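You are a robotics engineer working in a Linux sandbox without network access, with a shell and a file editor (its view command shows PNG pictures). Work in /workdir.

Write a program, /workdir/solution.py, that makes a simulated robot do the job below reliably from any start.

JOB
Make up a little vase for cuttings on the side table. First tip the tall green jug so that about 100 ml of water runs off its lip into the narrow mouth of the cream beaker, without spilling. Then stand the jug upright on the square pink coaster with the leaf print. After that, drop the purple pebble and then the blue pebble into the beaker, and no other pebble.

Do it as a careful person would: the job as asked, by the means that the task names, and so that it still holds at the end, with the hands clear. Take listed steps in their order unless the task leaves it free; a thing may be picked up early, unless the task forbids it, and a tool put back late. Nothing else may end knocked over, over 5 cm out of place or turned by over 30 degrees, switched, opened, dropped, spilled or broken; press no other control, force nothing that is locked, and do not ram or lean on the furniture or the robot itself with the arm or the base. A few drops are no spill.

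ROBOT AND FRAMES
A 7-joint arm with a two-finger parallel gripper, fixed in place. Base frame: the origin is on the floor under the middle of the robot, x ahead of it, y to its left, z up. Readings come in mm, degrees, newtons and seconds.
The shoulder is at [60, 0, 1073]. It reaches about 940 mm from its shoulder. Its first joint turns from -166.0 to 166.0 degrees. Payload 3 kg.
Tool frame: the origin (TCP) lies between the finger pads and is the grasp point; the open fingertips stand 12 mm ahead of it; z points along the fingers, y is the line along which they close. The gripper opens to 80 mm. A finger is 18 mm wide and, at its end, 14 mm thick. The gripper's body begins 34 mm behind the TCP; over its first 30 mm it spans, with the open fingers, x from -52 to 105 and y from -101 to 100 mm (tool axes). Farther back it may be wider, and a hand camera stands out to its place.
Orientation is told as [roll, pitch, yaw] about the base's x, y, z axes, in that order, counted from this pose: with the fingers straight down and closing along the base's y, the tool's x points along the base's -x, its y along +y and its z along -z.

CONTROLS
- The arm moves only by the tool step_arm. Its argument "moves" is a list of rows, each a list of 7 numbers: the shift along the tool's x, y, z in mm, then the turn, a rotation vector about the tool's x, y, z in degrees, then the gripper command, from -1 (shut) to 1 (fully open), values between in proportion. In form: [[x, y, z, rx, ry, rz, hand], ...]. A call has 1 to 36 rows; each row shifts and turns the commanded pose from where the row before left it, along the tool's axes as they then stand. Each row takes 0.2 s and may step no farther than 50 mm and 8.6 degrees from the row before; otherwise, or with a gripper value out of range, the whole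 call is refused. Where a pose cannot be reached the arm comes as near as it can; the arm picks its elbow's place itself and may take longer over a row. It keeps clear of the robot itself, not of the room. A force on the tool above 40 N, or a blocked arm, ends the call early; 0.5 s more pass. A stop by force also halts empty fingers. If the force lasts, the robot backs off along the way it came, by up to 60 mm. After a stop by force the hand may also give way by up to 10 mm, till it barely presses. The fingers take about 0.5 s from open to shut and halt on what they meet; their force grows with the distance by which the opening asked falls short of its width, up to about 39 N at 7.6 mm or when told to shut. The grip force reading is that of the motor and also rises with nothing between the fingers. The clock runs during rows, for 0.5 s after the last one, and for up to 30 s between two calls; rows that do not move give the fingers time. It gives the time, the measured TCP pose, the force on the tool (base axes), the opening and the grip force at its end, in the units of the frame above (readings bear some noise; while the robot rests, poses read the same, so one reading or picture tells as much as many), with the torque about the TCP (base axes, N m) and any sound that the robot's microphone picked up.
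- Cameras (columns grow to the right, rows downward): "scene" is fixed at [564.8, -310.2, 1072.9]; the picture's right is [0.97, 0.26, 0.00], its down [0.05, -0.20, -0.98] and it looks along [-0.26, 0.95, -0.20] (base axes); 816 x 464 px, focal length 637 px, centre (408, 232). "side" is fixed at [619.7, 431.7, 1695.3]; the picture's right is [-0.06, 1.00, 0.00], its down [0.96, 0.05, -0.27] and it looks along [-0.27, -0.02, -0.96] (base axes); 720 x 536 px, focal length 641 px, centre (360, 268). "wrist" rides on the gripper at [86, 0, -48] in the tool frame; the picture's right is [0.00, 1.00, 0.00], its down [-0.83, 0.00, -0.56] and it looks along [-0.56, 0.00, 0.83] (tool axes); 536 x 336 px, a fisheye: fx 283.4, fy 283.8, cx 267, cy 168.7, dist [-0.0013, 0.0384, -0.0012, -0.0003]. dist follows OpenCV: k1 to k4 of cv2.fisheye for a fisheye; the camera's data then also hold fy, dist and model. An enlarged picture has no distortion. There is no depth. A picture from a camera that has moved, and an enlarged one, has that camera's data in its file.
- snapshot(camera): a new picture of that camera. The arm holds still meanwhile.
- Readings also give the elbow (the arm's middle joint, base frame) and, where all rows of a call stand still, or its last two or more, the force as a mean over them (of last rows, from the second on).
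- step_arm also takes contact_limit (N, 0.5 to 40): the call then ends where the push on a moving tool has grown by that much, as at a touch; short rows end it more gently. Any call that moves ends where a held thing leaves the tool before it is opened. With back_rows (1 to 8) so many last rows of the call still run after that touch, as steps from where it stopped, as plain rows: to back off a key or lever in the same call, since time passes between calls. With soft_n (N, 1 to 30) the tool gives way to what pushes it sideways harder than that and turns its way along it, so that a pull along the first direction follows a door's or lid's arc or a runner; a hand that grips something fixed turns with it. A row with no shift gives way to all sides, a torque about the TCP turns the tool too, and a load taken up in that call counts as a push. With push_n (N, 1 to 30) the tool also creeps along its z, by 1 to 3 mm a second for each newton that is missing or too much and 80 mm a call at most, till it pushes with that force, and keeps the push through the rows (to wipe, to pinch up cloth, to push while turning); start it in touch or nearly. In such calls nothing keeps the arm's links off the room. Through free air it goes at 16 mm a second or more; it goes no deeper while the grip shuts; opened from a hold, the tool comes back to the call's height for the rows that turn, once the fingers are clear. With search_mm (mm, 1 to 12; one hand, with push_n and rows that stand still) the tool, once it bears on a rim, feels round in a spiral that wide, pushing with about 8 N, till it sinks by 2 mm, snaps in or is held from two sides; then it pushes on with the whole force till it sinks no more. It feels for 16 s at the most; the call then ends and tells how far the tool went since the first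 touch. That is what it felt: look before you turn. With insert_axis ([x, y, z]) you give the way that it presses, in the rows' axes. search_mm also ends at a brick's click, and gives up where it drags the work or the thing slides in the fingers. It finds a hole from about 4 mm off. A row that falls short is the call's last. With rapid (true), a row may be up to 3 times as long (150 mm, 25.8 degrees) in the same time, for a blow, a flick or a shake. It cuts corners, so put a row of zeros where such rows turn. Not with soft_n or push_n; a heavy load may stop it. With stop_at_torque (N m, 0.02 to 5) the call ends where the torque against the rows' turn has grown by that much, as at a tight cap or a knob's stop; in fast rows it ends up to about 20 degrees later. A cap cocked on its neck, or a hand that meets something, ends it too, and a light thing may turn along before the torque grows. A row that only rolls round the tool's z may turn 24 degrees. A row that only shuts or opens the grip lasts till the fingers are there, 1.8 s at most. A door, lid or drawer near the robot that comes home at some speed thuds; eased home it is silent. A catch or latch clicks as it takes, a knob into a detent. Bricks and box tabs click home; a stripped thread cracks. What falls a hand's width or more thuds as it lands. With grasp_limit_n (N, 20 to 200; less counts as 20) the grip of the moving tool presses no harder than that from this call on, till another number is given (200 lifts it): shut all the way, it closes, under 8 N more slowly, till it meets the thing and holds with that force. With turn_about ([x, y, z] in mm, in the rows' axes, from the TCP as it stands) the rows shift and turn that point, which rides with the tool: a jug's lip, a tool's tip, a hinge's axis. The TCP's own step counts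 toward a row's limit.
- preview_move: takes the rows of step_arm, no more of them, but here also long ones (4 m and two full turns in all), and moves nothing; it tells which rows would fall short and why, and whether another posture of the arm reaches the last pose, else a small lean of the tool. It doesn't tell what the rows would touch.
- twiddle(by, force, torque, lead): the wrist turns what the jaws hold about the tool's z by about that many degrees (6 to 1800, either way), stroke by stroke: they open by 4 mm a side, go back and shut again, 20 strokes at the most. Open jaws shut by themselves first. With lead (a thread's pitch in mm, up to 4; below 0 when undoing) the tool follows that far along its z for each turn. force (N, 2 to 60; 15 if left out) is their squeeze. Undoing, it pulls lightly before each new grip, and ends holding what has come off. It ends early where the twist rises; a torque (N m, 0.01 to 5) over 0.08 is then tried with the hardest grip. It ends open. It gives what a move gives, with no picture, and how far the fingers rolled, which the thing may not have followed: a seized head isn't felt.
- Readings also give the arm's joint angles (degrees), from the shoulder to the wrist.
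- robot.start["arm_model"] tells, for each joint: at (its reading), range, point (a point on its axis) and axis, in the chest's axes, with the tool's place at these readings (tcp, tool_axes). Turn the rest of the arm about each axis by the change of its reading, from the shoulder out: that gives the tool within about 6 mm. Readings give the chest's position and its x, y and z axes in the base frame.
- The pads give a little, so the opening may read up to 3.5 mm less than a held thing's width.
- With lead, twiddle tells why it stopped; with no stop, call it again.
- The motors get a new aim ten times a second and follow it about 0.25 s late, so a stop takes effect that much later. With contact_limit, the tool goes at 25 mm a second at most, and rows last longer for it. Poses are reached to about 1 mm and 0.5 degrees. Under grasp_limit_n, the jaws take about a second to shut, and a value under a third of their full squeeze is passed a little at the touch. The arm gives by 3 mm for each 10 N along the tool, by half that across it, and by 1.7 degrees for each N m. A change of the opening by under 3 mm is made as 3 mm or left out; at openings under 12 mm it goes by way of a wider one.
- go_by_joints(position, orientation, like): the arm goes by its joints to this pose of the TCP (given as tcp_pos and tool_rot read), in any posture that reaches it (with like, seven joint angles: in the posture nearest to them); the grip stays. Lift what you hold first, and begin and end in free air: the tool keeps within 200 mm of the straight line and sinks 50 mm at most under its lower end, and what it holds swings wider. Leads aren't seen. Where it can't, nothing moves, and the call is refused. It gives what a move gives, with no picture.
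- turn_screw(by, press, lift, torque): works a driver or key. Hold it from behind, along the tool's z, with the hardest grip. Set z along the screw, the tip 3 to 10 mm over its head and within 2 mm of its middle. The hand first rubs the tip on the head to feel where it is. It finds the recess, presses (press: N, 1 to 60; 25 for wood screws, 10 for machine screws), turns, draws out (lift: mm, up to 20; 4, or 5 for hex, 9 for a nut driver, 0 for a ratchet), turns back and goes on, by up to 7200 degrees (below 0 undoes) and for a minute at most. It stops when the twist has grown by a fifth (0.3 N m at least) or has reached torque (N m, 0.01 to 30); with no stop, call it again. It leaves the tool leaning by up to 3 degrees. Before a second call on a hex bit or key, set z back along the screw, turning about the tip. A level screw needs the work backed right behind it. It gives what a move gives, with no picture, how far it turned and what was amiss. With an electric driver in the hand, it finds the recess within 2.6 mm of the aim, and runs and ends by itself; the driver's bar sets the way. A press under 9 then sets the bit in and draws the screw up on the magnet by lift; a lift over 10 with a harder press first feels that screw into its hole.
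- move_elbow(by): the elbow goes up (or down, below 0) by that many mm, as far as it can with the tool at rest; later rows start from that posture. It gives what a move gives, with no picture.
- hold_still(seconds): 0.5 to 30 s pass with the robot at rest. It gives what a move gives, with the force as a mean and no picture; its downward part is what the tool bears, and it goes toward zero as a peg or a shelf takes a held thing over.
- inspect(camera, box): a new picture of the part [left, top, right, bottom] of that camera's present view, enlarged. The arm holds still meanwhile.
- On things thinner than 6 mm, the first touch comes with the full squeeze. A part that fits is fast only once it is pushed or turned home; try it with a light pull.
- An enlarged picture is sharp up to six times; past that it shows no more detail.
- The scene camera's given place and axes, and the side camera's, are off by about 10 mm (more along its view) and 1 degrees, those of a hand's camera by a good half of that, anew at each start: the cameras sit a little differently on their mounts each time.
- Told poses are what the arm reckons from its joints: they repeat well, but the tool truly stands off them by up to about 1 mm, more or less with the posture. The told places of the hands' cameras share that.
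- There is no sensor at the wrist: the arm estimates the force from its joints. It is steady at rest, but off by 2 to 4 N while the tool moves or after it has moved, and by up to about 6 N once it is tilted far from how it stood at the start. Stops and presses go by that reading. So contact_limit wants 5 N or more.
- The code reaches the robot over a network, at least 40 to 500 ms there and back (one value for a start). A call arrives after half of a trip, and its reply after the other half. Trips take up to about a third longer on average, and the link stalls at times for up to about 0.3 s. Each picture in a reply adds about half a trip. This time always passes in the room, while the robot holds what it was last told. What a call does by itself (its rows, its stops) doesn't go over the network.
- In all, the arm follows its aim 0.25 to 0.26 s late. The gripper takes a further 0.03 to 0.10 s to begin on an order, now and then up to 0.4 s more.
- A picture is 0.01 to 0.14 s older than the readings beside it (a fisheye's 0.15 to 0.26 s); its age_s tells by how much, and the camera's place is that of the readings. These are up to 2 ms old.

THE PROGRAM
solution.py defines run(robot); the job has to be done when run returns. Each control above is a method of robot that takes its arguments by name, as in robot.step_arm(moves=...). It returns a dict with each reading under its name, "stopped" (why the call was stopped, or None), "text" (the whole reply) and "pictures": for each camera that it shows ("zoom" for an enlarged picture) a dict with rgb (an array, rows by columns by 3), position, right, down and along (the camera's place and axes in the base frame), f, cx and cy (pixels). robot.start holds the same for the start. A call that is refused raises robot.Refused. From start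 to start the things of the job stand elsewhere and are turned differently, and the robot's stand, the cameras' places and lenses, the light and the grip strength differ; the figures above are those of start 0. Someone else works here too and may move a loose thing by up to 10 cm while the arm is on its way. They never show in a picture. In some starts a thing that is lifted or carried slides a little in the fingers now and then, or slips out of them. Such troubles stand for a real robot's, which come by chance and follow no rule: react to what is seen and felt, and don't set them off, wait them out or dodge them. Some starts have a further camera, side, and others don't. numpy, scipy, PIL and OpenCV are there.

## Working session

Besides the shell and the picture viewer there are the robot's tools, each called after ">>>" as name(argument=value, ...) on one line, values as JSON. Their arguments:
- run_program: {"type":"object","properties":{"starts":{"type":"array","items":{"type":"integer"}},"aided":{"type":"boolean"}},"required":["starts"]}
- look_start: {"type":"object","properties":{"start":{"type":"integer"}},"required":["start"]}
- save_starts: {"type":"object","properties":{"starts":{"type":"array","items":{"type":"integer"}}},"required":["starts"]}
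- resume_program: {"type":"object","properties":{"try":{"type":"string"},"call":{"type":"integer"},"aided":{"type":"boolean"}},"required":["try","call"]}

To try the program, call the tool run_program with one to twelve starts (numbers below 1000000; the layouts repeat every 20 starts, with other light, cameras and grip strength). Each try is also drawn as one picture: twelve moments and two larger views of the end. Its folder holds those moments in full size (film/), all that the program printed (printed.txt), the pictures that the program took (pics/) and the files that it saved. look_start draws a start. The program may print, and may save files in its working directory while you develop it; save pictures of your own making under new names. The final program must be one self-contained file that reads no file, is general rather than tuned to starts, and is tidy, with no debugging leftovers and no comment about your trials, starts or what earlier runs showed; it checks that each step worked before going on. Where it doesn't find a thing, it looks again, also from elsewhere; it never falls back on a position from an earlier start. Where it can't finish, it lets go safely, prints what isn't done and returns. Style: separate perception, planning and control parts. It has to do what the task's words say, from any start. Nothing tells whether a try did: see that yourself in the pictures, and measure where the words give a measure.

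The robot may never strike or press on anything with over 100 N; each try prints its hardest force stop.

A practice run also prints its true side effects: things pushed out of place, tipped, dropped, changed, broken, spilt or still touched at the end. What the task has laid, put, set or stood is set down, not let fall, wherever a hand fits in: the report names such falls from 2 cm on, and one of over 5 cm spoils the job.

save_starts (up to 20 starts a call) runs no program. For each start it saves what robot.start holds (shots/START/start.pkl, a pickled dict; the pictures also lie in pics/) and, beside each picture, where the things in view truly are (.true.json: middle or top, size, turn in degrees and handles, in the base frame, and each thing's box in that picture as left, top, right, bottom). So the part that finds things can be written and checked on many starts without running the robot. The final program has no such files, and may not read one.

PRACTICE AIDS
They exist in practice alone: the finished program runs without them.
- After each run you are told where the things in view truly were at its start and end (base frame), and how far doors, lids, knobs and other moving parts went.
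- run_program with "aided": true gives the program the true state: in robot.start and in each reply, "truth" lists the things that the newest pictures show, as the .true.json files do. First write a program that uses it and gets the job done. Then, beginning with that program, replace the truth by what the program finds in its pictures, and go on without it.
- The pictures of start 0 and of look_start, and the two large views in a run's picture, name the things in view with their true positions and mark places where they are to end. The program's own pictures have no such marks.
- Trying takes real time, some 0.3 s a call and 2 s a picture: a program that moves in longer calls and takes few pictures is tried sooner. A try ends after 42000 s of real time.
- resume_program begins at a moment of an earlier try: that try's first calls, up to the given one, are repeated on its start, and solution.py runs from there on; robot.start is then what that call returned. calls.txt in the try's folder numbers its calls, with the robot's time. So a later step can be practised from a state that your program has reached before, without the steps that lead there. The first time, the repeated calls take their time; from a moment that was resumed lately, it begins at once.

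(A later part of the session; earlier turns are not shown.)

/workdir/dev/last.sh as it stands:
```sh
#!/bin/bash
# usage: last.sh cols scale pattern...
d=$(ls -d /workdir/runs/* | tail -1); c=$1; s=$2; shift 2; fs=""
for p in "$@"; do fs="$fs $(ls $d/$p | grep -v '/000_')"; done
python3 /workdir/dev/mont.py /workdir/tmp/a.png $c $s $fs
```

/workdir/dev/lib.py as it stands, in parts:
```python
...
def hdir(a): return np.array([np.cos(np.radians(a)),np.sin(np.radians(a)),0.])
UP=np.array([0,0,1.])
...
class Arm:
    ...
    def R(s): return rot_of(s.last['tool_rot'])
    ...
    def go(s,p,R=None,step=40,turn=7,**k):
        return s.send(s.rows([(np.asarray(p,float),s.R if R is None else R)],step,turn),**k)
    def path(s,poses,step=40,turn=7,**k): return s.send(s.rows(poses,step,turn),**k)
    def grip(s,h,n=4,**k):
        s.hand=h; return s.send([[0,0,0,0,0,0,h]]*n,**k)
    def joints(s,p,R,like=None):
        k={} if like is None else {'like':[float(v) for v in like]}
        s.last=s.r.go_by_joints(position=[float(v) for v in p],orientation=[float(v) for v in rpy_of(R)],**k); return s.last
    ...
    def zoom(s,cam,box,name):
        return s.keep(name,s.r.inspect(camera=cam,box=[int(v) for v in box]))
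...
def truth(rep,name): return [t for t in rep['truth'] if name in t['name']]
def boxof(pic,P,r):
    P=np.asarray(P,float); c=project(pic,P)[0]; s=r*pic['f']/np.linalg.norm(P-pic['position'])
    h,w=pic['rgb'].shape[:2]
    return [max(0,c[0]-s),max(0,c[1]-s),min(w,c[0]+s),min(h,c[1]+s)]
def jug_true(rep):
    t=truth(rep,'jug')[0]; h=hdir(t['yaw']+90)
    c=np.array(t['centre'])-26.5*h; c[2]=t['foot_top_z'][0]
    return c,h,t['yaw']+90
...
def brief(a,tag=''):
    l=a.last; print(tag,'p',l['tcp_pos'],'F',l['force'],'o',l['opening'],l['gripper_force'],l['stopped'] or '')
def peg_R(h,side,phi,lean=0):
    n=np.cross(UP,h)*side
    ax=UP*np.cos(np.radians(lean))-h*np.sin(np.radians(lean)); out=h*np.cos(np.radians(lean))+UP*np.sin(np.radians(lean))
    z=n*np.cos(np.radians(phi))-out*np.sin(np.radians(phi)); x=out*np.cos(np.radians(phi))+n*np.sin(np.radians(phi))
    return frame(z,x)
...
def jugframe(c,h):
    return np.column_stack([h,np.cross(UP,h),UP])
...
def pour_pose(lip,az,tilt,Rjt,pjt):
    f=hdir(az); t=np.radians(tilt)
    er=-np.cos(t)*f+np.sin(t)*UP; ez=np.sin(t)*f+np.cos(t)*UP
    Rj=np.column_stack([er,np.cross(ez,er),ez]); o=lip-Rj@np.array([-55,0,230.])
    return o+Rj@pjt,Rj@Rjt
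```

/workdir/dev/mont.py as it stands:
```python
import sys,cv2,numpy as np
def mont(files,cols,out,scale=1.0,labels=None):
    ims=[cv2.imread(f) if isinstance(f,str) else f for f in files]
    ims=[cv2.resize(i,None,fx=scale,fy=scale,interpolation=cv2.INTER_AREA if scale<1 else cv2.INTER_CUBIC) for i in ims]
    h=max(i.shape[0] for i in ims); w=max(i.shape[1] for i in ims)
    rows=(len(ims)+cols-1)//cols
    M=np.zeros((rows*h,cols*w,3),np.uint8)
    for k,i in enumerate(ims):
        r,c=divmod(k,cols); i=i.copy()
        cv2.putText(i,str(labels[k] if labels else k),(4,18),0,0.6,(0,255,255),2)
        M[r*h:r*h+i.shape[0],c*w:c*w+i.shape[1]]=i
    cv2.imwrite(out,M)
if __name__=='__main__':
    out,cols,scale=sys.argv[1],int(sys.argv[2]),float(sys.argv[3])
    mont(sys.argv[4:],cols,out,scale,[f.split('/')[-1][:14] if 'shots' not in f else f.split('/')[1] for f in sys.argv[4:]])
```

View /workdir/tmp/a.png

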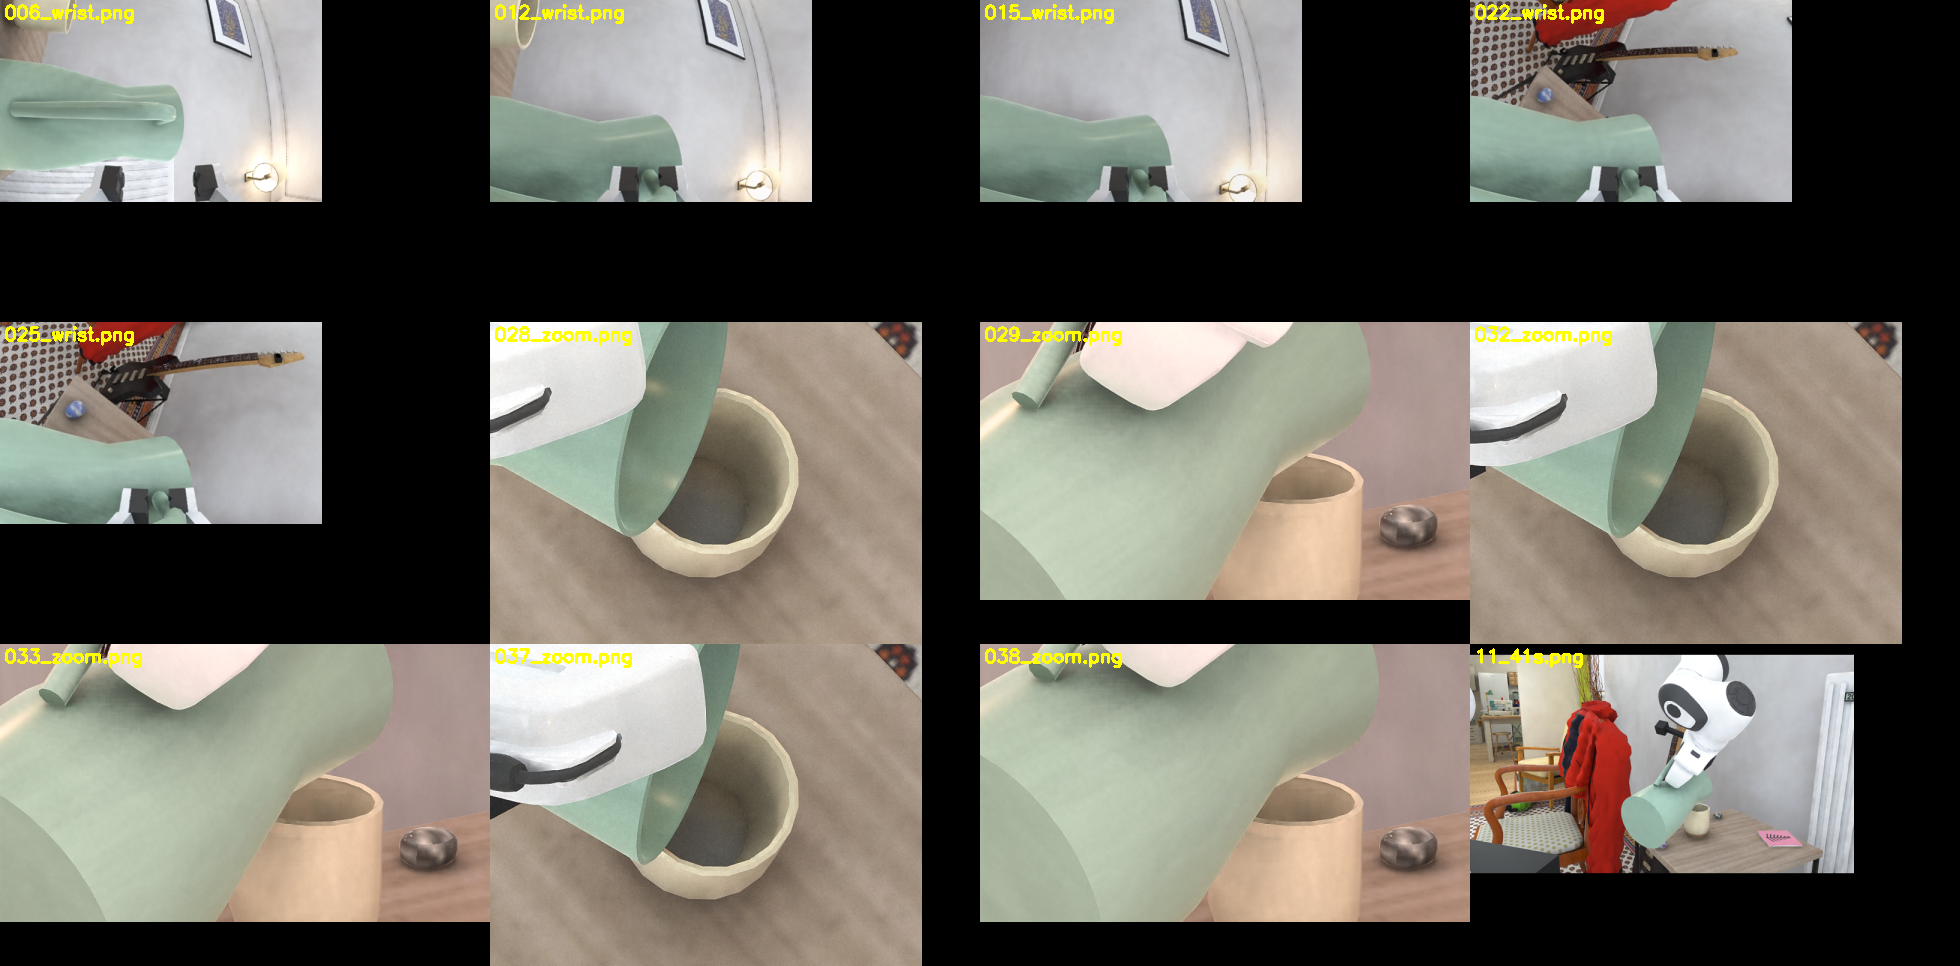

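```bash
cd /workdir
tail -3 runs/010_start0/calls.txt
cat > solution.py <<'E'
import sys,os
sys.path.insert(0,'/workdir/dev')
from lib import *
def run(robot):
    a=Arm(robot); a.hand=-1
    a.last=robot.hold_still(seconds=0.5)
    S=pickle.load(open('/workdir/shots/0/start.pkl','rb'))
    c,h=np.array([512+18.7,413+18.7,690]),hdir(225); B=np.array([415,521,775.])
    Rj=jugframe(c,h); Rjt=Rj.T@peg_R(h,-1,45,-27); pjt=Rj.T@(np.array([471.7,373.8,874.1])-c)
    az=70; f=hdir(az); L=B-f*10+UP*22
    for t in (81,82,83,84,85,86,87,88):
        a.go(*pour_pose(L,az,t,Rjt,pjt),step=8,turn=0.5); 
        Rn=a.R@Rjt.T; print(t,'meas tilt',np.degrees(np.arccos(Rn[2,2])).round(2),a.last['force'],a.last['wrist_torque'])
        a.zoom('side',boxof(S['pictures']['side'],B,55),f's{t}')
        a.last=robot.hold_still(seconds=4); print('   ',a.last['force'],a.last['wrist_torque'],a.last['text'].split('\n')[-1])
        a.zoom('side',boxof(S['pictures']['side'],B,55),f'e{t}')
E
```

```text
31 40.5 s inspect
32 40.8 s inspect
33 41.1 s snapshot
```

>>> resume_program(try="runs/010_start0", call=33, aided=true)

```text
start 0: the program ran to its end; ended at 94 s after 33 calls; force stops 0; side effects: enamel jug tipped; spilled 13 ml or g; enamel jug is still touched; something was spilt; picture: runs/011_start0/film.png
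truly, at the start (base frame, mm): enamel jug middle [512.0, 413.0, 805.0], turned 135.0 degrees; stoneware beaker middle [415.0, 521.0, 732.0], turned 84.0 degrees; printed coaster middle [647.0, 566.0, 692.0], turned -70.0 degrees; polished pebble middle [340.0, 421.0, 699.0], turned -94.0 degrees; polished pebble middle [286.0, 482.0, 699.0], turned 102.0 degrees
truly, at the end (base frame, mm): enamel jug middle [372.0, 402.0, 872.0], turned 160.0 degrees; stoneware beaker middle [415.0, 521.0, 732.0], turned 83.0 degrees; printed coaster middle [647.0, 566.0, 692.0], turned -70.0 degrees; polished pebble middle [340.0, 421.0, 699.0], turned -94.0 degrees; polished pebble middle [286.0, 482.0, 699.0], turned 102.0 degrees; polished pebble middle [460.0, 672.0, 699.0], turned -135.0 degrees; side table middle [489.0, 517.0, 347.0], turned -135.0 degrees
81 meas tilt 80.76 [1.7, 2.7, -7.5] [0.62, -0.48, 0.5]
    [1.7, 2.6, -7.5] [0.59, -0.48, 0.49] chest axes: [[1.0, 0.0, -0.0001], [0.0, 1.0, -0.0001], [0.0001, 0.0001, 1.0]]
82 meas tilt 81.88 [0.4, 2.6, -6.9] [0.28, -0.63, 0.3]
    [0.3, 2.5, -6.8] [0.29, -0.63, 0.28] chest axes: [[1.0, 0.0, -0.0001], [0.0, 1.0, -0.0001], [0.0001, 0.0001, 1.0]]
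83 meas tilt 83.23 [0.3, 2.9, -7.3] [0.5, -0.55, 0.4]
    [0.4, 3.0, -7.5] [0.49, -0.54, 0.39] chest axes: [[1.0, 0.0, -0.0001], [0.0, 1.0, -0.0001], [0.0001, 0.0001, 1.0]]
84 meas tilt 84.01 [0.2, 2.0, -7.4] [0.49, -0.55, 0.32]
    [0.2, 2.1, -7.6] [0.48, -0.51, 0.29] chest axes: [[1.0, 0.0, -0.0001], [0.0, 1.0, -0.0001], [0.0001, 0.0001, 1.0]]
85 meas tilt 85.05 [1.7, 2.3, -7.7] [0.46, -0.48, 0.4]
    [1.8, 2.5, -7.6] [0.46, -0.48, 0.41] chest axes: [[1.0, 0.0, -0.0001], [0.0, 1.0, -0.0001], [0.0001, 0.0001, 1.0]]
86 meas tilt 85.82 [1.2, 1.2, -7.7] [0.54, -0.55, 0.32]
    [1.1, 1.4, -7.5] [0.51, -0.54, 0.32] chest axes: [[1.0, 0.0, -0.0001], [0.0, 1.0, -0.0001], [0.0001, 0.0001, 1.0]]
87 meas tilt 87.04 [1.6, 1.5, -7.9] [0.62, -0.48, 0.37]
    [1.8, 1.6, -7.7] [0.61, -0.48, 0.37] chest axes: [[1.0, 0.0, -0.0001], [0.0, 1.0, -0.0001], [0.0001, 0.0001, 1.0]]
88 meas tilt 87.81 [1.9, 1.2, -6.1] [0.48, -0.55, 0.35]
    [1.8, 1.3, -6.0] [0.46, -0.55, 0.36] chest axes: [[1.0, 0.0, -0.0001], [0.0, 1.0, -0.0001], [0.0001, 0.0001, 1.0]]
```

```bash
cd /workdir; d=$(ls -d runs/* | tail -1); head -4 $d/printed.txt; dev/last.sh 4 0.5 'pics/*zoom.png'
```

```text
81 meas tilt 80.76 [1.7, 2.7, -7.5] [0.62, -0.48, 0.5]
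    [1.7, 2.6, -7.5] [0.59, -0.48, 0.49] chest axes: [[1.0, 0.0, -0.0001], [0.0, 1.0, -0.0001], [0.0001, 0.0001, 1.0]]
82 meas tilt 81.88 [0.4, 2.6, -6.9] [0.28, -0.63, 0.3]
    [0.3, 2.5, -6.8] [0.29, -0.63, 0.28] chest axes: [[1.0, 0.0, -0.0001], [0.0, 1.0, -0.0001], [0.0001, 0.0001, 1.0]]
```

View /workdir/tmp/a.png

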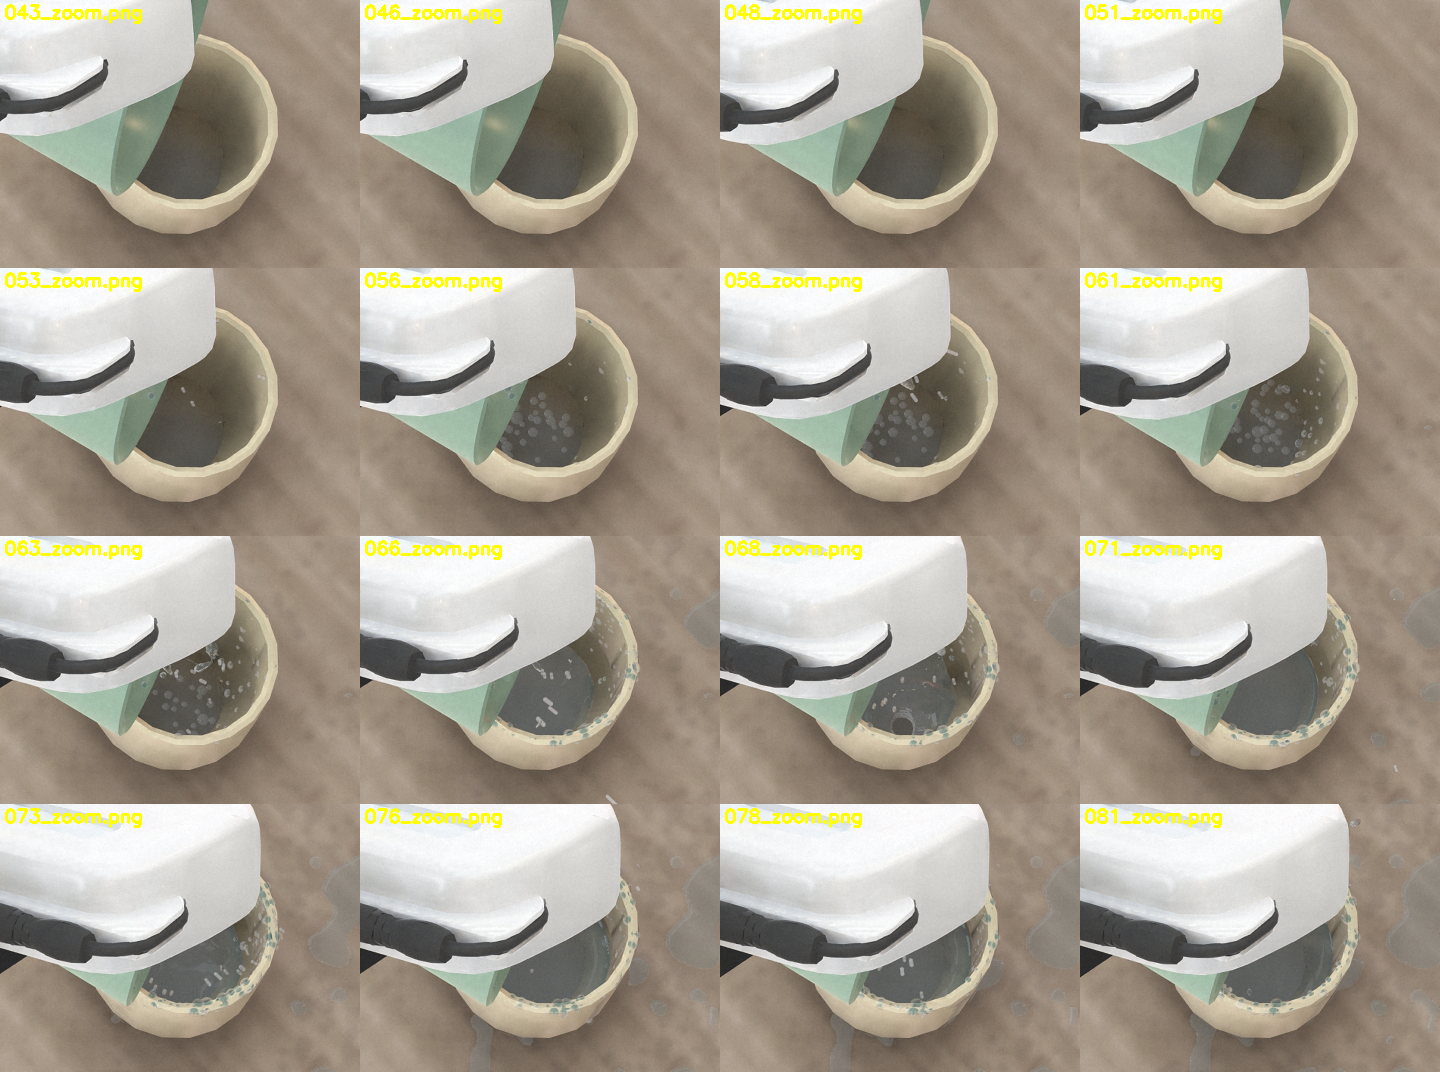

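```bash
cd /workdir
cat >> dev/lib.py <<'E'
def grab(a,lift=100):
    from kin import Kin
    robot=a.r; K=Kin(robot.start)
    c,h,ha=jug_true(robot.start)
    R=peg_R(h,-1,45,-27); z=R[:,2]
    g=c+h*84+UP*183+z*1
    a.grip(0.1)
    a.go(np.array([350,250,1120.]))
    q,e,m=K.ik(g-z*70+UP*150,R,[0,45,20,125,90,95,-100])
    a.joints(g-z*70+UP*150,R,q)
    a.go(g-z*70,R); a.go(g,R,step=10)
    a.grip(-1,6); brief(a,'grip')
    Rj=jugframe(c,h); Rjt=Rj.T@a.R; pjt=Rj.T@(a.p-c)
    a.go(a.p+UP*lift,step=8)
    return Rjt,pjt
def tilt_of(a,Rjt): return float(np.degrees(np.arccos((a.R@Rjt.T)[2,2])).round(2))
def lip_of(a,Rjt,pjt):
    Rj=a.R@Rjt.T; return a.p+Rj@(np.array([-55,0,230.])-pjt)
E
cat > solution.py <<'E'
import sys,os
sys.path.insert(0,'/workdir/dev')
from lib import *
def run(robot):
    a=Arm(robot)
    B=np.array(truth(robot.start,'beaker')[0]['centre']); B[2]=775
    Rjt,pjt=grab(a)
    az=65; f=hdir(az)
    a.go(*pour_pose(B-f*120+UP*250,az,0,Rjt,pjt),step=15,turn=4)
    a.path([pour_pose(B-f*(120-t)+UP*(250-t*2.8),az,t,Rjt,pjt) for t in range(10,61,10)],step=15,turn=3)
    L=B-f*14+UP*16
    a.go(*pour_pose(L+UP*12,az,72,Rjt,pjt),step=8,turn=1)
    a.go(*pour_pose(L,az,77,Rjt,pjt),step=8,turn=1)
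    pickle.dump((Rjt,pjt),open('/workdir/tmp/grip.pkl','wb'))
    for t in (78,79,80,81,82,83,84,85,86):
        a.go(*pour_pose(L,az,t,Rjt,pjt),step=8,turn=0.5); print(t,tilt_of(a,Rjt),(lip_of(a,Rjt,pjt)-L).round(1),a.last['time_s'])
        a.zoom('scene',boxof(robot.start['pictures']['scene'],B,50),f'c{t}')
        robot.hold_still(seconds=2)
        a.zoom('scene',boxof(robot.start['pictures']['scene'],B,50),f'd{t}')
E
```

```text
(no output)
```

>>> run_program(starts=[2], aided=true)

```text
start 2: the program ran to its end; ended at 74 s after 47 calls; force stops 0; side effects: enamel jug tipped; enamel jug is still touched; picture: runs/012_start2/film.png
truly, at the start (base frame, mm): enamel jug middle [546.0, 364.0, 805.0], turned 135.0 degrees; stoneware beaker middle [451.0, 487.0, 732.0], turned 99.0 degrees; printed coaster middle [657.0, 520.0, 692.0], turned -28.0 degrees; polished pebble middle [386.0, 407.0, 699.0], turned -89.0 degrees; polished pebble middle [352.0, 460.0, 699.0], turned -138.0 degrees
truly, at the end (base frame, mm): enamel jug middle [396.0, 366.0, 864.0], turned 155.0 degrees; stoneware beaker middle [451.0, 487.0, 732.0], turned 99.0 degrees; printed coaster middle [657.0, 520.0, 692.0], turned -28.0 degrees; polished pebble middle [386.0, 407.0, 699.0], turned -89.0 degrees; polished pebble middle [352.0, 460.0, 699.0], turned -138.0 degrees; polished pebble middle [494.0, 623.0, 699.0], turned -135.0 degrees; side table middle [522.0, 467.0, 347.0], turned -135.0 degrees
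grip p [505.4, 324.2, 873.9] F [-2.1, -4.4, 3.5] o 11.9 38.9 
78 78.19 [-0.8 -0.1  0.1] 32.0
79 78.7 [ 0.2  0.4 -0.4] 36.6
80 80.13 [-0.4 -0.1  0.5] 41.5
81 80.88 [0.3 0.6 0.4] 46.3
82 82.21 [ 0.7 -0.3 -0.9] 51.2
83 82.86 [-0.3  0.4  0.7] 56.0
84 83.99 [-0.2 -0.3  0.6] 60.9
85 85.36 [ 0.6 -1.  -1.2] 65.7
86 85.76 [1.1 0.1 0.7] 70.3
```

```bash
cd /workdir; dev/last.sh 5 0.48 'pics/*zoom.png' 'film/11*'
```

```text
(no output)
```

View /workdir/tmp/a.png

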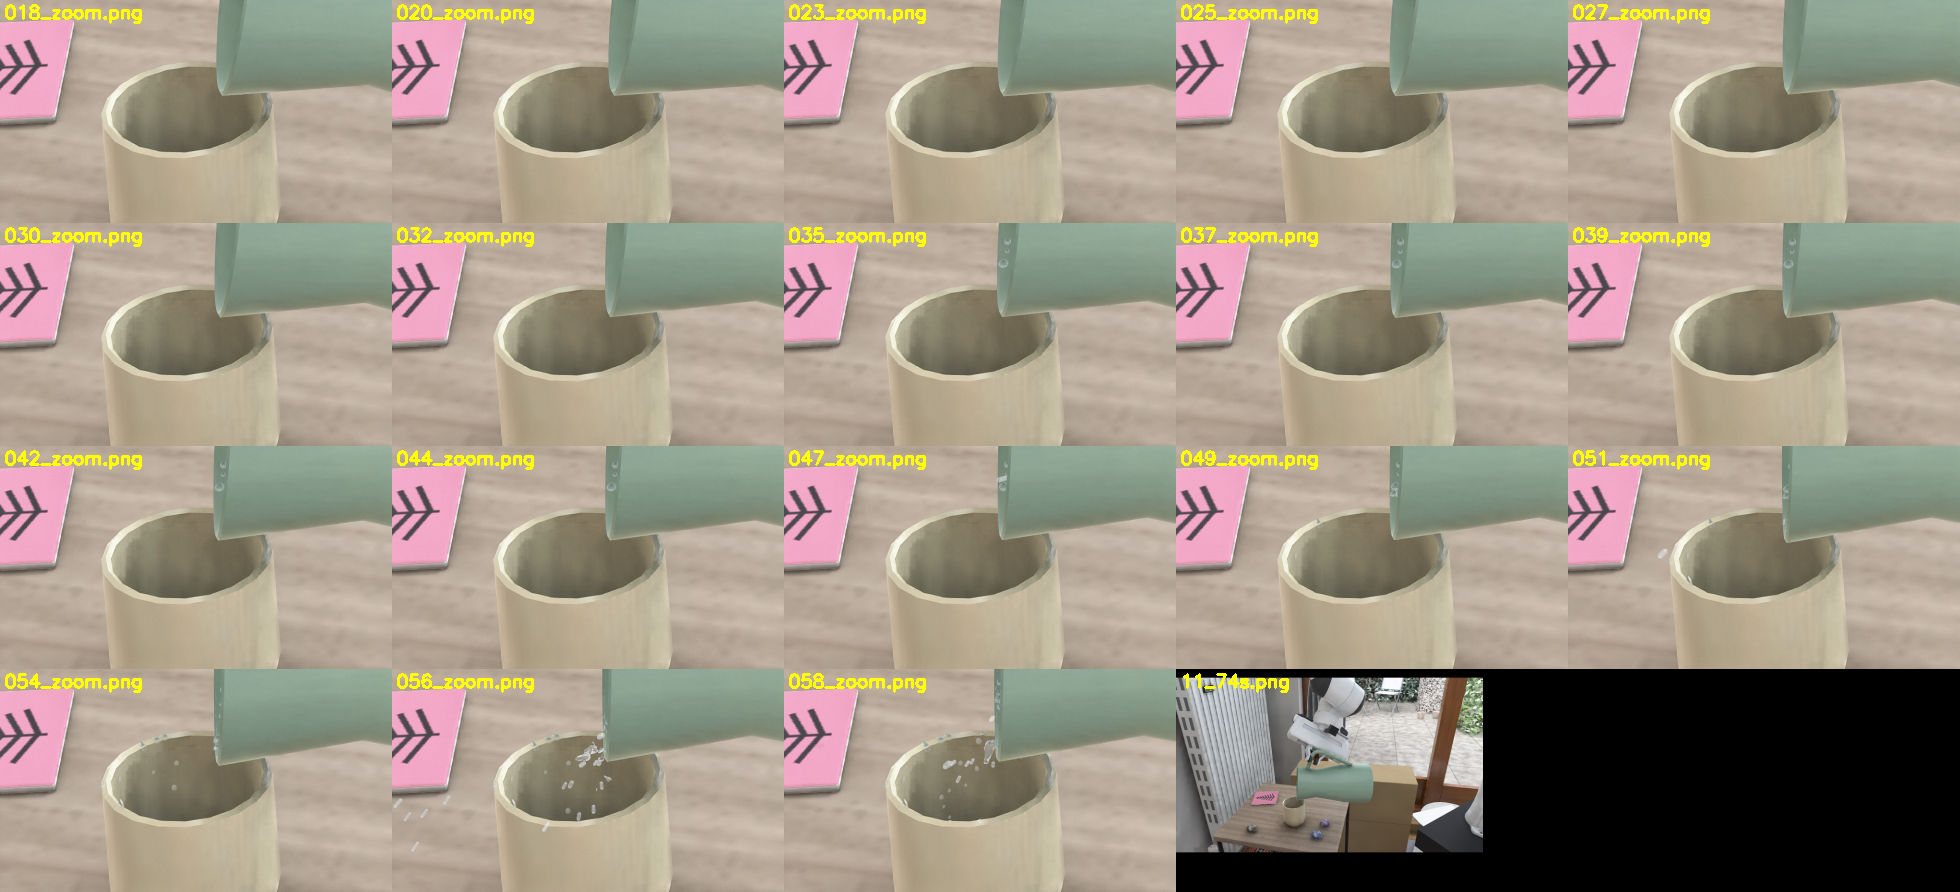

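```bash
cd /workdir
cat > solution.py <<'E'
import sys,os
sys.path.insert(0,'/workdir/dev')
from lib import *
def run(robot):
    a=Arm(robot)
    B=np.array(truth(robot.start,'beaker')[0]['centre']); B[2]=775
    Rjt,pjt=grab(a)
    az=95; f=hdir(az)
    a.go(*pour_pose(B-f*120+UP*280,az,0,Rjt,pjt),step=15,turn=4)
    a.path([pour_pose(B-f*(120-t)+UP*(280-t*3.2),az,t,Rjt,pjt) for t in range(10,61,10)],step=15,turn=3)
    L=B-f*15+UP*5
    a.go(*pour_pose(L+UP*22,az,72,Rjt,pjt),step=8,turn=1)
    a.go(*pour_pose(L+UP*3,az,78,Rjt,pjt),step=4,turn=0.5)
    pickle.dump((Rjt,pjt),open('/workdir/tmp/grip.pkl','wb'))
    for t in (80,82,83,84,85,86,87,88,89):
        a.go(*pour_pose(L,az,t,Rjt,pjt),step=8,turn=0.1); print(t,tilt_of(a,Rjt),(lip_of(a,Rjt,pjt)-L).round(1),a.last['time_s'],a.last['force'])
        a.zoom('scene',boxof(robot.start['pictures']['scene'],B+UP*25,65),f'c{t}')
    robot.hold_still(seconds=3)
    a.zoom('scene',boxof(robot.start['pictures']['scene'],B+UP*25,65),f'd')
    a.go(*pour_pose(L+UP*6,az,76,Rjt,pjt),step=8,turn=1)
    a.go(*pour_pose(L+UP*60-f*100,az,66,Rjt,pjt),step=8,turn=1)
    a.zoom('side',boxof(robot.start['pictures']['side'],B,110),f'e')
    a.zoom('side',boxof(robot.start['pictures']['side'],B,50),f'e2')
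E
```

```text
(no output)
```

>>> run_program(starts=[15], aided=true)

```text
start 15: the program ran to its end; ended at 78 s after 35 calls; force stops 0; side effects: enamel jug tipped; enamel jug is still touched; picture: runs/013_start15/film.png
truly, at the start (base frame, mm): enamel jug middle [509.0, 268.0, 805.0], turned 135.0 degrees; stoneware beaker middle [445.0, 385.0, 732.0], turned 125.0 degrees; printed coaster middle [656.0, 365.0, 692.0], turned -130.0 degrees; polished pebble middle [354.0, 344.0, 699.0], turned -15.0 degrees; polished pebble middle [301.0, 402.0, 699.0], turned -56.0 degrees; polished pebble middle [457.0, 527.0, 699.0], turned -135.0 degrees
truly, at the end (base frame, mm): enamel jug middle [464.0, 138.0, 866.0], turned -177.0 degrees; stoneware beaker middle [445.0, 385.0, 732.0], turned 125.0 degrees; printed coaster middle [656.0, 365.0, 692.0], turned -130.0 degrees; polished pebble middle [354.0, 344.0, 699.0], turned -15.0 degrees; polished pebble middle [301.0, 402.0, 699.0], turned -56.0 degrees; side table middle [485.0, 372.0, 347.0], turned -135.0 degrees; polished pebble middle [457.0, 527.0, 699.0], turned -135.0 degrees
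grip p [468.0, 228.1, 873.5] F [-0.6, 1.4, 2.3] o 12.2 20.6 
80 79.53 [ 0.3  1.3 -0.5] 35.9 [0.2, 3.5, -6.0]
82 82.4 [ 0.5 -0.1 -0.8] 42.1 [-1.8, 2.1, -6.6]
83 82.78 [-0.1  0.4  0.4] 44.6 [-2.0, 1.4, -7.2]
84 83.95 [ 0.2 -0.4  0.8] 48.4 [-2.1, 0.7, -7.3]
85 84.92 [ 0.  -0.1 -0.4] 51.8 [-2.0, 0.6, -7.4]
86 85.95 [-0.4 -0.3 -0.2] 55.1 [-1.5, 2.0, -6.3]
87 87.3 [0.8 0.4 0.2] 58.5 [-1.2, 2.2, -5.3]
88 88.14 [-1.1 -0.5  0.4] 61.5 [-1.6, 2.9, -6.2]
89 88.48 [ 0.4  0.8 -0.2] 64.7 [-2.4, 3.2, -6.4]
```

```bash
cd /workdir; dev/last.sh 4 0.6 'pics/*zoom.png'
```

```text
(no output)
```

View /workdir/tmp/a.png

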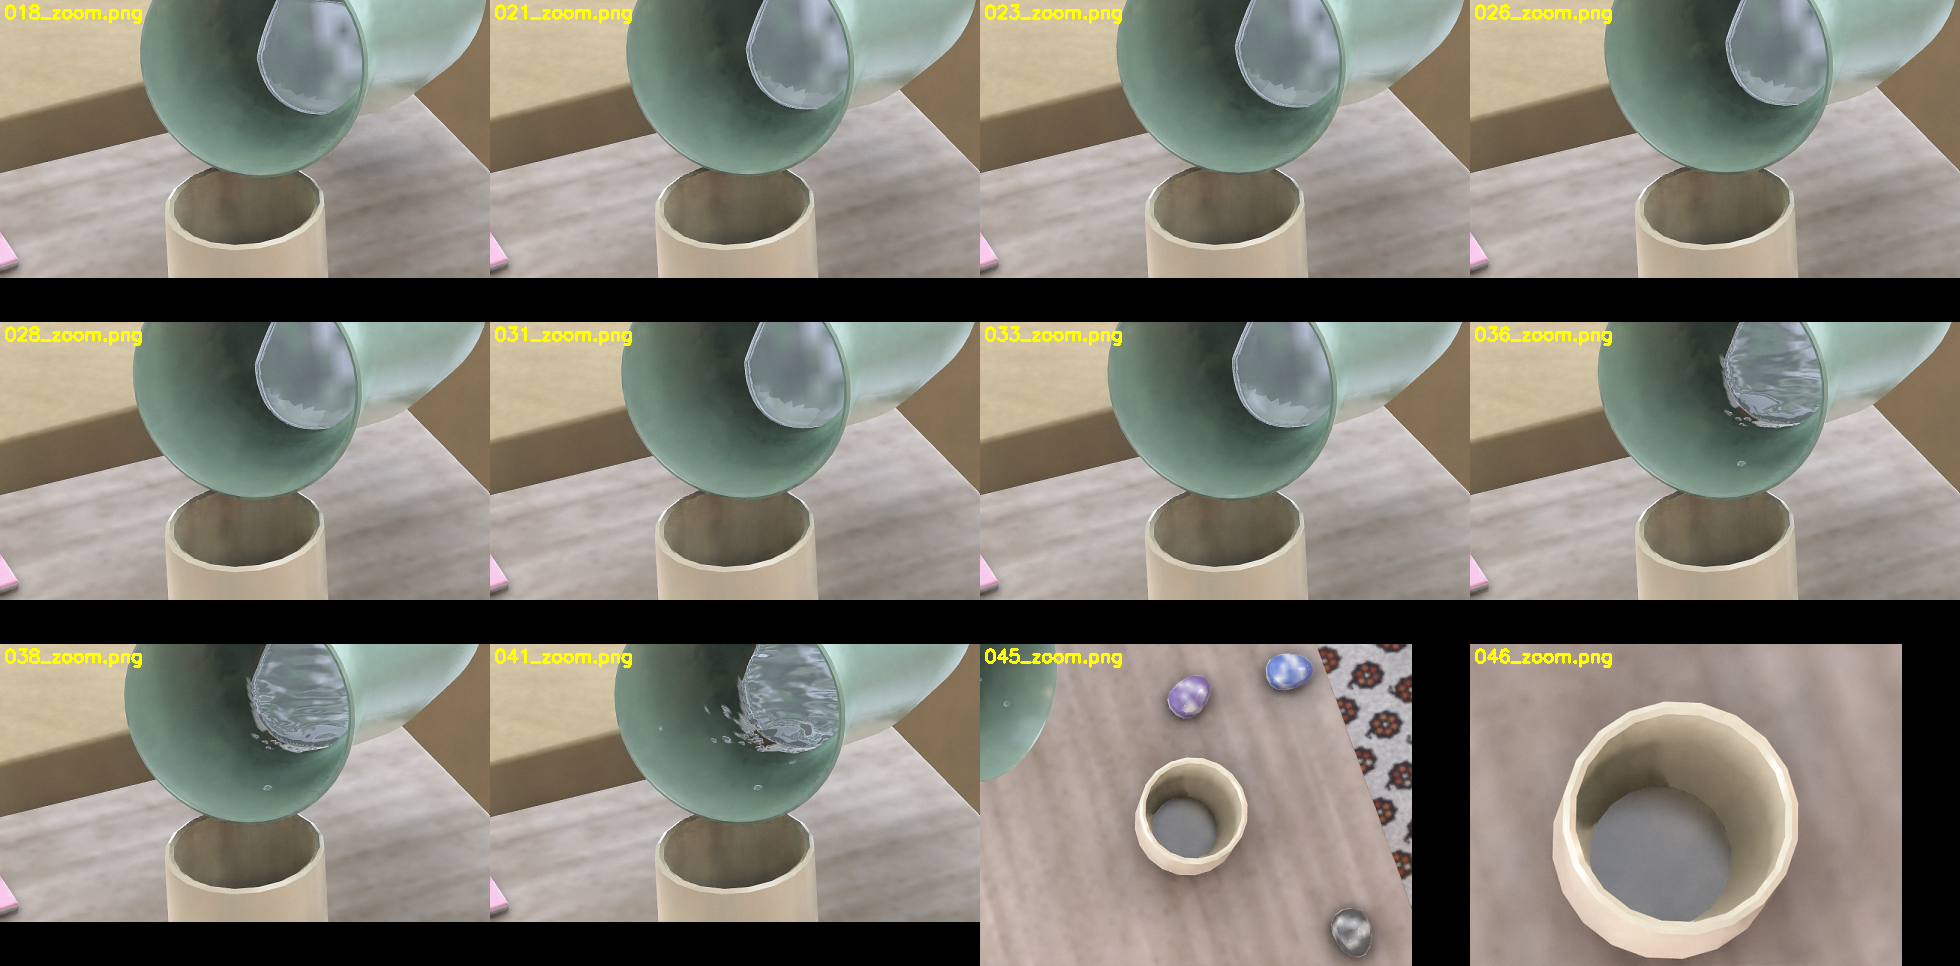

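```bash
cd /workdir
cat > solution.py <<'E'
import sys,os
sys.path.insert(0,'/workdir/dev')
from lib import *
def run(robot):
    a=Arm(robot); t=time.time()
    a.grip(-1,10); r=robot.hold_still(seconds=1); print(r['opening'],r['gripper_force'],list(robot.start['pictures']),round(time.time()-t,1))
E
```

```text
(no output)
```

>>> run_program(starts=[0,1,2,3,4,5,6,7,8,9,15,35], aided=true)

```text
start 0: the program ran to its end; ended at 5 s after 2 calls; force stops 0; side effects: none; picture: runs/014_start0/film.png
truly, at the start (base frame, mm): enamel jug middle [512.0, 413.0, 805.0], turned 135.0 degrees; stoneware beaker middle [415.0, 521.0, 732.0], turned 84.0 degrees; printed coaster middle [647.0, 566.0, 692.0], turned -70.0 degrees; polished pebble middle [340.0, 421.0, 699.0], turned -94.0 degrees; polished pebble middle [286.0, 482.0, 699.0], turned 102.0 degrees
truly, at the end (base frame, mm): enamel jug middle [512.0, 413.0, 805.0], turned 135.0 degrees; stoneware beaker middle [415.0, 521.0, 732.0], turned 84.0 degrees; printed coaster middle [647.0, 566.0, 692.0], turned -70.0 degrees; polished pebble middle [340.0, 421.0, 699.0], turned -94.0 degrees; polished pebble middle [286.0, 482.0, 699.0], turned 102.0 degrees
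0.0 30.2 ['scene', 'wrist', 'side'] 7.3

start 1: the program ran to its end; ended at 5 s after 2 calls; force stops 0; side effects: none; picture: runs/014_start1/film.png
truly, at the start (base frame, mm): enamel jug middle [553.0, 356.0, 805.0], turned 115.0 degrees; stoneware beaker middle [458.0, 571.0, 732.0], turned -119.0 degrees; printed coaster middle [608.0, 614.0, 692.0], turned 57.0 degrees; polished pebble middle [387.0, 375.0, 699.0], turned -173.0 degrees; polished pebble middle [450.0, 461.0, 699.0], turned 169.0 degrees
truly, at the end (base frame, mm): enamel jug middle [553.0, 356.0, 805.0], turned 115.0 degrees; stoneware beaker middle [458.0, 571.0, 732.0], turned -119.0 degrees; printed coaster middle [608.0, 614.0, 692.0], turned 57.0 degrees; polished pebble middle [387.0, 375.0, 699.0], turned -173.0 degrees; polished pebble middle [450.0, 461.0, 699.0], turned 169.0 degrees
0.0 31.6 ['scene', 'wrist', 'side'] 7.4

start 2: the program ran to its end; ended at 5 s after 2 calls; force stops 0; side effects: none; picture: runs/014_start2/film.png
truly, at the start (base frame, mm): enamel jug middle [546.0, 364.0, 805.0], turned 135.0 degrees; stoneware beaker middle [451.0, 487.0, 732.0], turned 99.0 degrees; printed coaster middle [657.0, 520.0, 692.0], turned -28.0 degrees; polished pebble middle [386.0, 407.0, 699.0], turned -89.0 degrees; polished pebble middle [352.0, 460.0, 699.0], turned -138.0 degrees
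truly, at the end (base frame, mm): enamel jug middle [546.0, 364.0, 805.0], turned 135.0 degrees; stoneware beaker middle [451.0, 487.0, 732.0], turned 99.0 degrees; printed coaster middle [657.0, 520.0, 692.0], turned -28.0 degrees; polished pebble middle [386.0, 407.0, 699.0], turned -89.0 degrees; polished pebble middle [352.0, 460.0, 699.0], turned -138.0 degrees
0.0 30.7 ['scene', 'wrist', 'side'] 7.7

start 3: the program ran to its end; ended at 5 s after 2 calls; force stops 0; side effects: none; picture: runs/014_start3/film.png
truly, at the start (base frame, mm): enamel jug middle [693.0, -5.0, 805.0], turned 90.0 degrees; stoneware beaker middle [743.0, 200.0, 732.0], turned -44.0 degrees; printed coaster middle [887.0, 135.0, 692.0], turned -87.0 degrees; polished pebble middle [649.0, 95.0, 699.0], turned -22.0 degrees; polished pebble middle [640.0, 220.0, 699.0], turned 23.0 degrees
truly, at the end (base frame, mm): enamel jug middle [693.0, -5.0, 805.0], turned 90.0 degrees; stoneware beaker middle [743.0, 200.0, 732.0], turned -44.0 degrees; printed coaster middle [887.0, 135.0, 692.0], turned -87.0 degrees; polished pebble middle [649.0, 95.0, 699.0], turned -22.0 degrees; polished pebble middle [640.0, 220.0, 699.0], turned 23.0 degrees
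0.0 31.7 ['scene', 'wrist', 'side'] 7.9

start 4: the program ran to its end; ended at 5 s after 2 calls; force stops 0; side effects: none; picture: runs/014_start4/film.png
truly, at the start (base frame, mm): enamel jug middle [468.0, 284.0, 805.0], turned -41.0 degrees; stoneware beaker middle [413.0, 498.0, 732.0], turned -135.0 degrees; printed coaster middle [595.0, 468.0, 692.0], turned 24.0 degrees; polished pebble middle [393.0, 406.0, 699.0], turned 7.0 degrees; polished pebble middle [266.0, 361.0, 699.0], turned 39.0 degrees
truly, at the end (base frame, mm): enamel jug middle [468.0, 284.0, 805.0], turned -41.0 degrees; stoneware beaker middle [413.0, 498.0, 732.0], turned -135.0 degrees; printed coaster middle [595.0, 468.0, 692.0], turned 24.0 degrees; polished pebble middle [393.0, 406.0, 699.0], turned 7.0 degrees; polished pebble middle [266.0, 361.0, 699.0], turned 39.0 degrees
0.0 31.4 ['scene', 'wrist', 'side'] 9.7

start 5: the program ran to its end; ended at 6 s after 2 calls; force stops 0; side effects: none; picture: runs/014_start5/film.png
truly, at the start (base frame, mm): enamel jug middle [461.0, 220.0, 805.0], turned 135.0 degrees; stoneware beaker middle [358.0, 422.0, 732.0], turned -144.0 degrees; printed coaster middle [597.0, 334.0, 692.0], turned 132.0 degrees; polished pebble middle [417.0, 359.0, 699.0], turned -55.0 degrees; polished pebble middle [276.0, 284.0, 699.0], turned 47.0 degrees; polished pebble middle [409.0, 479.0, 699.0], turned -135.0 degrees
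truly, at the end (base frame, mm): enamel jug middle [461.0, 220.0, 805.0], turned 135.0 degrees; stoneware beaker middle [358.0, 422.0, 732.0], turned -144.0 degrees; printed coaster middle [597.0, 334.0, 692.0], turned 132.0 degrees; polished pebble middle [417.0, 359.0, 699.0], turned -55.0 degrees; polished pebble middle [276.0, 284.0, 699.0], turned 47.0 degrees; polished pebble middle [409.0, 479.0, 699.0], turned -135.0 degrees
0.0 25.7 ['scene', 'wrist', 'side'] 8.5

start 6: the program ran to its end; ended at 5 s after 2 calls; force stops 0; side effects: none; picture: runs/014_start6/film.png
truly, at the start (base frame, mm): enamel jug middle [526.0, 425.0, 805.0], turned -47.0 degrees; stoneware beaker middle [344.0, 610.0, 732.0], turned -142.0 degrees; printed coaster middle [594.0, 675.0, 692.0], turned -6.0 degrees; polished pebble middle [462.0, 540.0, 699.0], turned 3.0 degrees; polished pebble middle [384.0, 529.0, 699.0], turned 82.0 degrees
truly, at the end (base frame, mm): enamel jug middle [526.0, 425.0, 805.0], turned -47.0 degrees; stoneware beaker middle [344.0, 610.0, 732.0], turned -142.0 degrees; printed coaster middle [594.0, 675.0, 692.0], turned -6.0 degrees; polished pebble middle [462.0, 540.0, 699.0], turned 3.0 degrees; polished pebble middle [384.0, 529.0, 699.0], turned 82.0 degrees
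0.0 20.3 ['scene', 'wrist', 'side'] 7.9

start 7: the program ran to its end; ended at 5 s after 2 calls; force stops 0; side effects: none; picture: runs/014_start7/film.png
truly, at the start (base frame, mm): enamel jug middle [469.0, 195.0, 805.0], turned -52.0 degrees; stoneware beaker middle [322.0, 418.0, 732.0], turned 36.0 degrees; printed coaster middle [537.0, 401.0, 692.0], turned -101.0 degrees; polished pebble middle [276.0, 241.0, 699.0], turned 160.0 degrees; polished pebble middle [325.0, 291.0, 699.0], turned -14.0 degrees; polished pebble middle [392.0, 463.0, 699.0], turned -135.0 degrees
truly, at the end (base frame, mm): enamel jug middle [469.0, 195.0, 805.0], turned -52.0 degrees; stoneware beaker middle [322.0, 418.0, 732.0], turned 36.0 degrees; printed coaster middle [537.0, 401.0, 692.0], turned -101.0 degrees; polished pebble middle [276.0, 241.0, 699.0], turned 160.0 degrees; polished pebble middle [325.0, 291.0, 699.0], turned -14.0 degrees; polished pebble middle [392.0, 463.0, 699.0], turned -135.0 degrees
0.0 19.0 ['scene', 'wrist', 'side'] 7.2

start 8: the program ran to its end; ended at 5 s after 2 calls; force stops 0; side effects: none; picture: runs/014_start8/film.png
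truly, at the start (base frame, mm): enamel jug middle [644.0, 404.0, 805.0], turned 135.0 degrees; stoneware beaker middle [475.0, 543.0, 732.0], turned -115.0 degrees; printed coaster middle [739.0, 534.0, 692.0], turned 142.0 degrees; polished pebble middle [577.0, 478.0, 699.0], turned -65.0 degrees; polished pebble middle [484.0, 400.0, 699.0], turned -2.0 degrees
truly, at the end (base frame, mm): enamel jug middle [644.0, 404.0, 805.0], turned 135.0 degrees; stoneware beaker middle [475.0, 543.0, 732.0], turned -115.0 degrees; printed coaster middle [739.0, 534.0, 692.0], turned 142.0 degrees; polished pebble middle [577.0, 478.0, 699.0], turned -65.0 degrees; polished pebble middle [484.0, 400.0, 699.0], turned -2.0 degrees
0.0 32.7 ['scene', 'wrist', 'side'] 8.5

start 9: the program ran to its end; ended at 5 s after 2 calls; force stops 0; side effects: none; picture: runs/014_start9/film.png
truly, at the start (base frame, mm): enamel jug middle [594.0, 283.0, 805.0], turned 135.0 degrees; stoneware beaker middle [471.0, 505.0, 732.0], turned -134.0 degrees; printed coaster middle [667.0, 480.0, 692.0], turned 153.0 degrees; polished pebble middle [503.0, 342.0, 699.0], turned -124.0 degrees; polished pebble middle [377.0, 388.0, 699.0], turned 22.0 degrees; polished pebble middle [542.0, 542.0, 699.0], turned -135.0 degrees
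truly, at the end (base frame, mm): enamel jug middle [594.0, 283.0, 805.0], turned 135.0 degrees; stoneware beaker middle [471.0, 505.0, 732.0], turned -134.0 degrees; printed coaster middle [667.0, 480.0, 692.0], turned 153.0 degrees; polished pebble middle [503.0, 342.0, 699.0], turned -124.0 degrees; polished pebble middle [377.0, 388.0, 699.0], turned 22.0 degrees; polished pebble middle [542.0, 542.0, 699.0], turned -135.0 degrees
0.0 31.0 ['scene', 'wrist', 'side'] 7.4

start 15: the program ran to its end; ended at 5 s after 2 calls; force stops 0; side effects: none; picture: runs/014_start15/film.png
truly, at the start (base frame, mm): enamel jug middle [509.0, 268.0, 805.0], turned 135.0 degrees; stoneware beaker middle [445.0, 385.0, 732.0], turned 125.0 degrees; printed coaster middle [656.0, 365.0, 692.0], turned -130.0 degrees; polished pebble middle [354.0, 344.0, 699.0], turned -15.0 degrees; polished pebble middle [301.0, 402.0, 699.0], turned -56.0 degrees; polished pebble middle [457.0, 527.0, 699.0], turned -135.0 degrees
truly, at the end (base frame, mm): enamel jug middle [509.0, 268.0, 805.0], turned 135.0 degrees; stoneware beaker middle [445.0, 385.0, 732.0], turned 125.0 degrees; printed coaster middle [656.0, 365.0, 692.0], turned -130.0 degrees; polished pebble middle [354.0, 344.0, 699.0], turned -15.0 degrees; polished pebble middle [301.0, 402.0, 699.0], turned -56.0 degrees; polished pebble middle [457.0, 527.0, 699.0], turned -135.0 degrees
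0.0 16.3 ['scene', 'wrist', 'side'] 8.2

start 35: the program ran to its end; ended at 5 s after 2 calls; force stops 0; side effects: none; picture: runs/014_start35/film.png
truly, at the start (base frame, mm): enamel jug middle [509.0, 268.0, 805.0], turned 135.0 degrees; stoneware beaker middle [445.0, 385.0, 732.0], turned 125.0 degrees; printed coaster middle [656.0, 365.0, 692.0], turned -130.0 degrees; polished pebble middle [354.0, 344.0, 699.0], turned -15.0 degrees; polished pebble middle [301.0, 402.0, 699.0], turned -56.0 degrees
truly, at the end (base frame, mm): enamel jug middle [509.0, 268.0, 805.0], turned 135.0 degrees; stoneware beaker middle [445.0, 385.0, 732.0], turned 125.0 degrees; printed coaster middle [656.0, 365.0, 692.0], turned -130.0 degrees; polished pebble middle [354.0, 344.0, 699.0], turned -15.0 degrees; polished pebble middle [301.0, 402.0, 699.0], turned -56.0 degrees
0.0 30.6 ['scene', 'wrist', 'side'] 8.6
```

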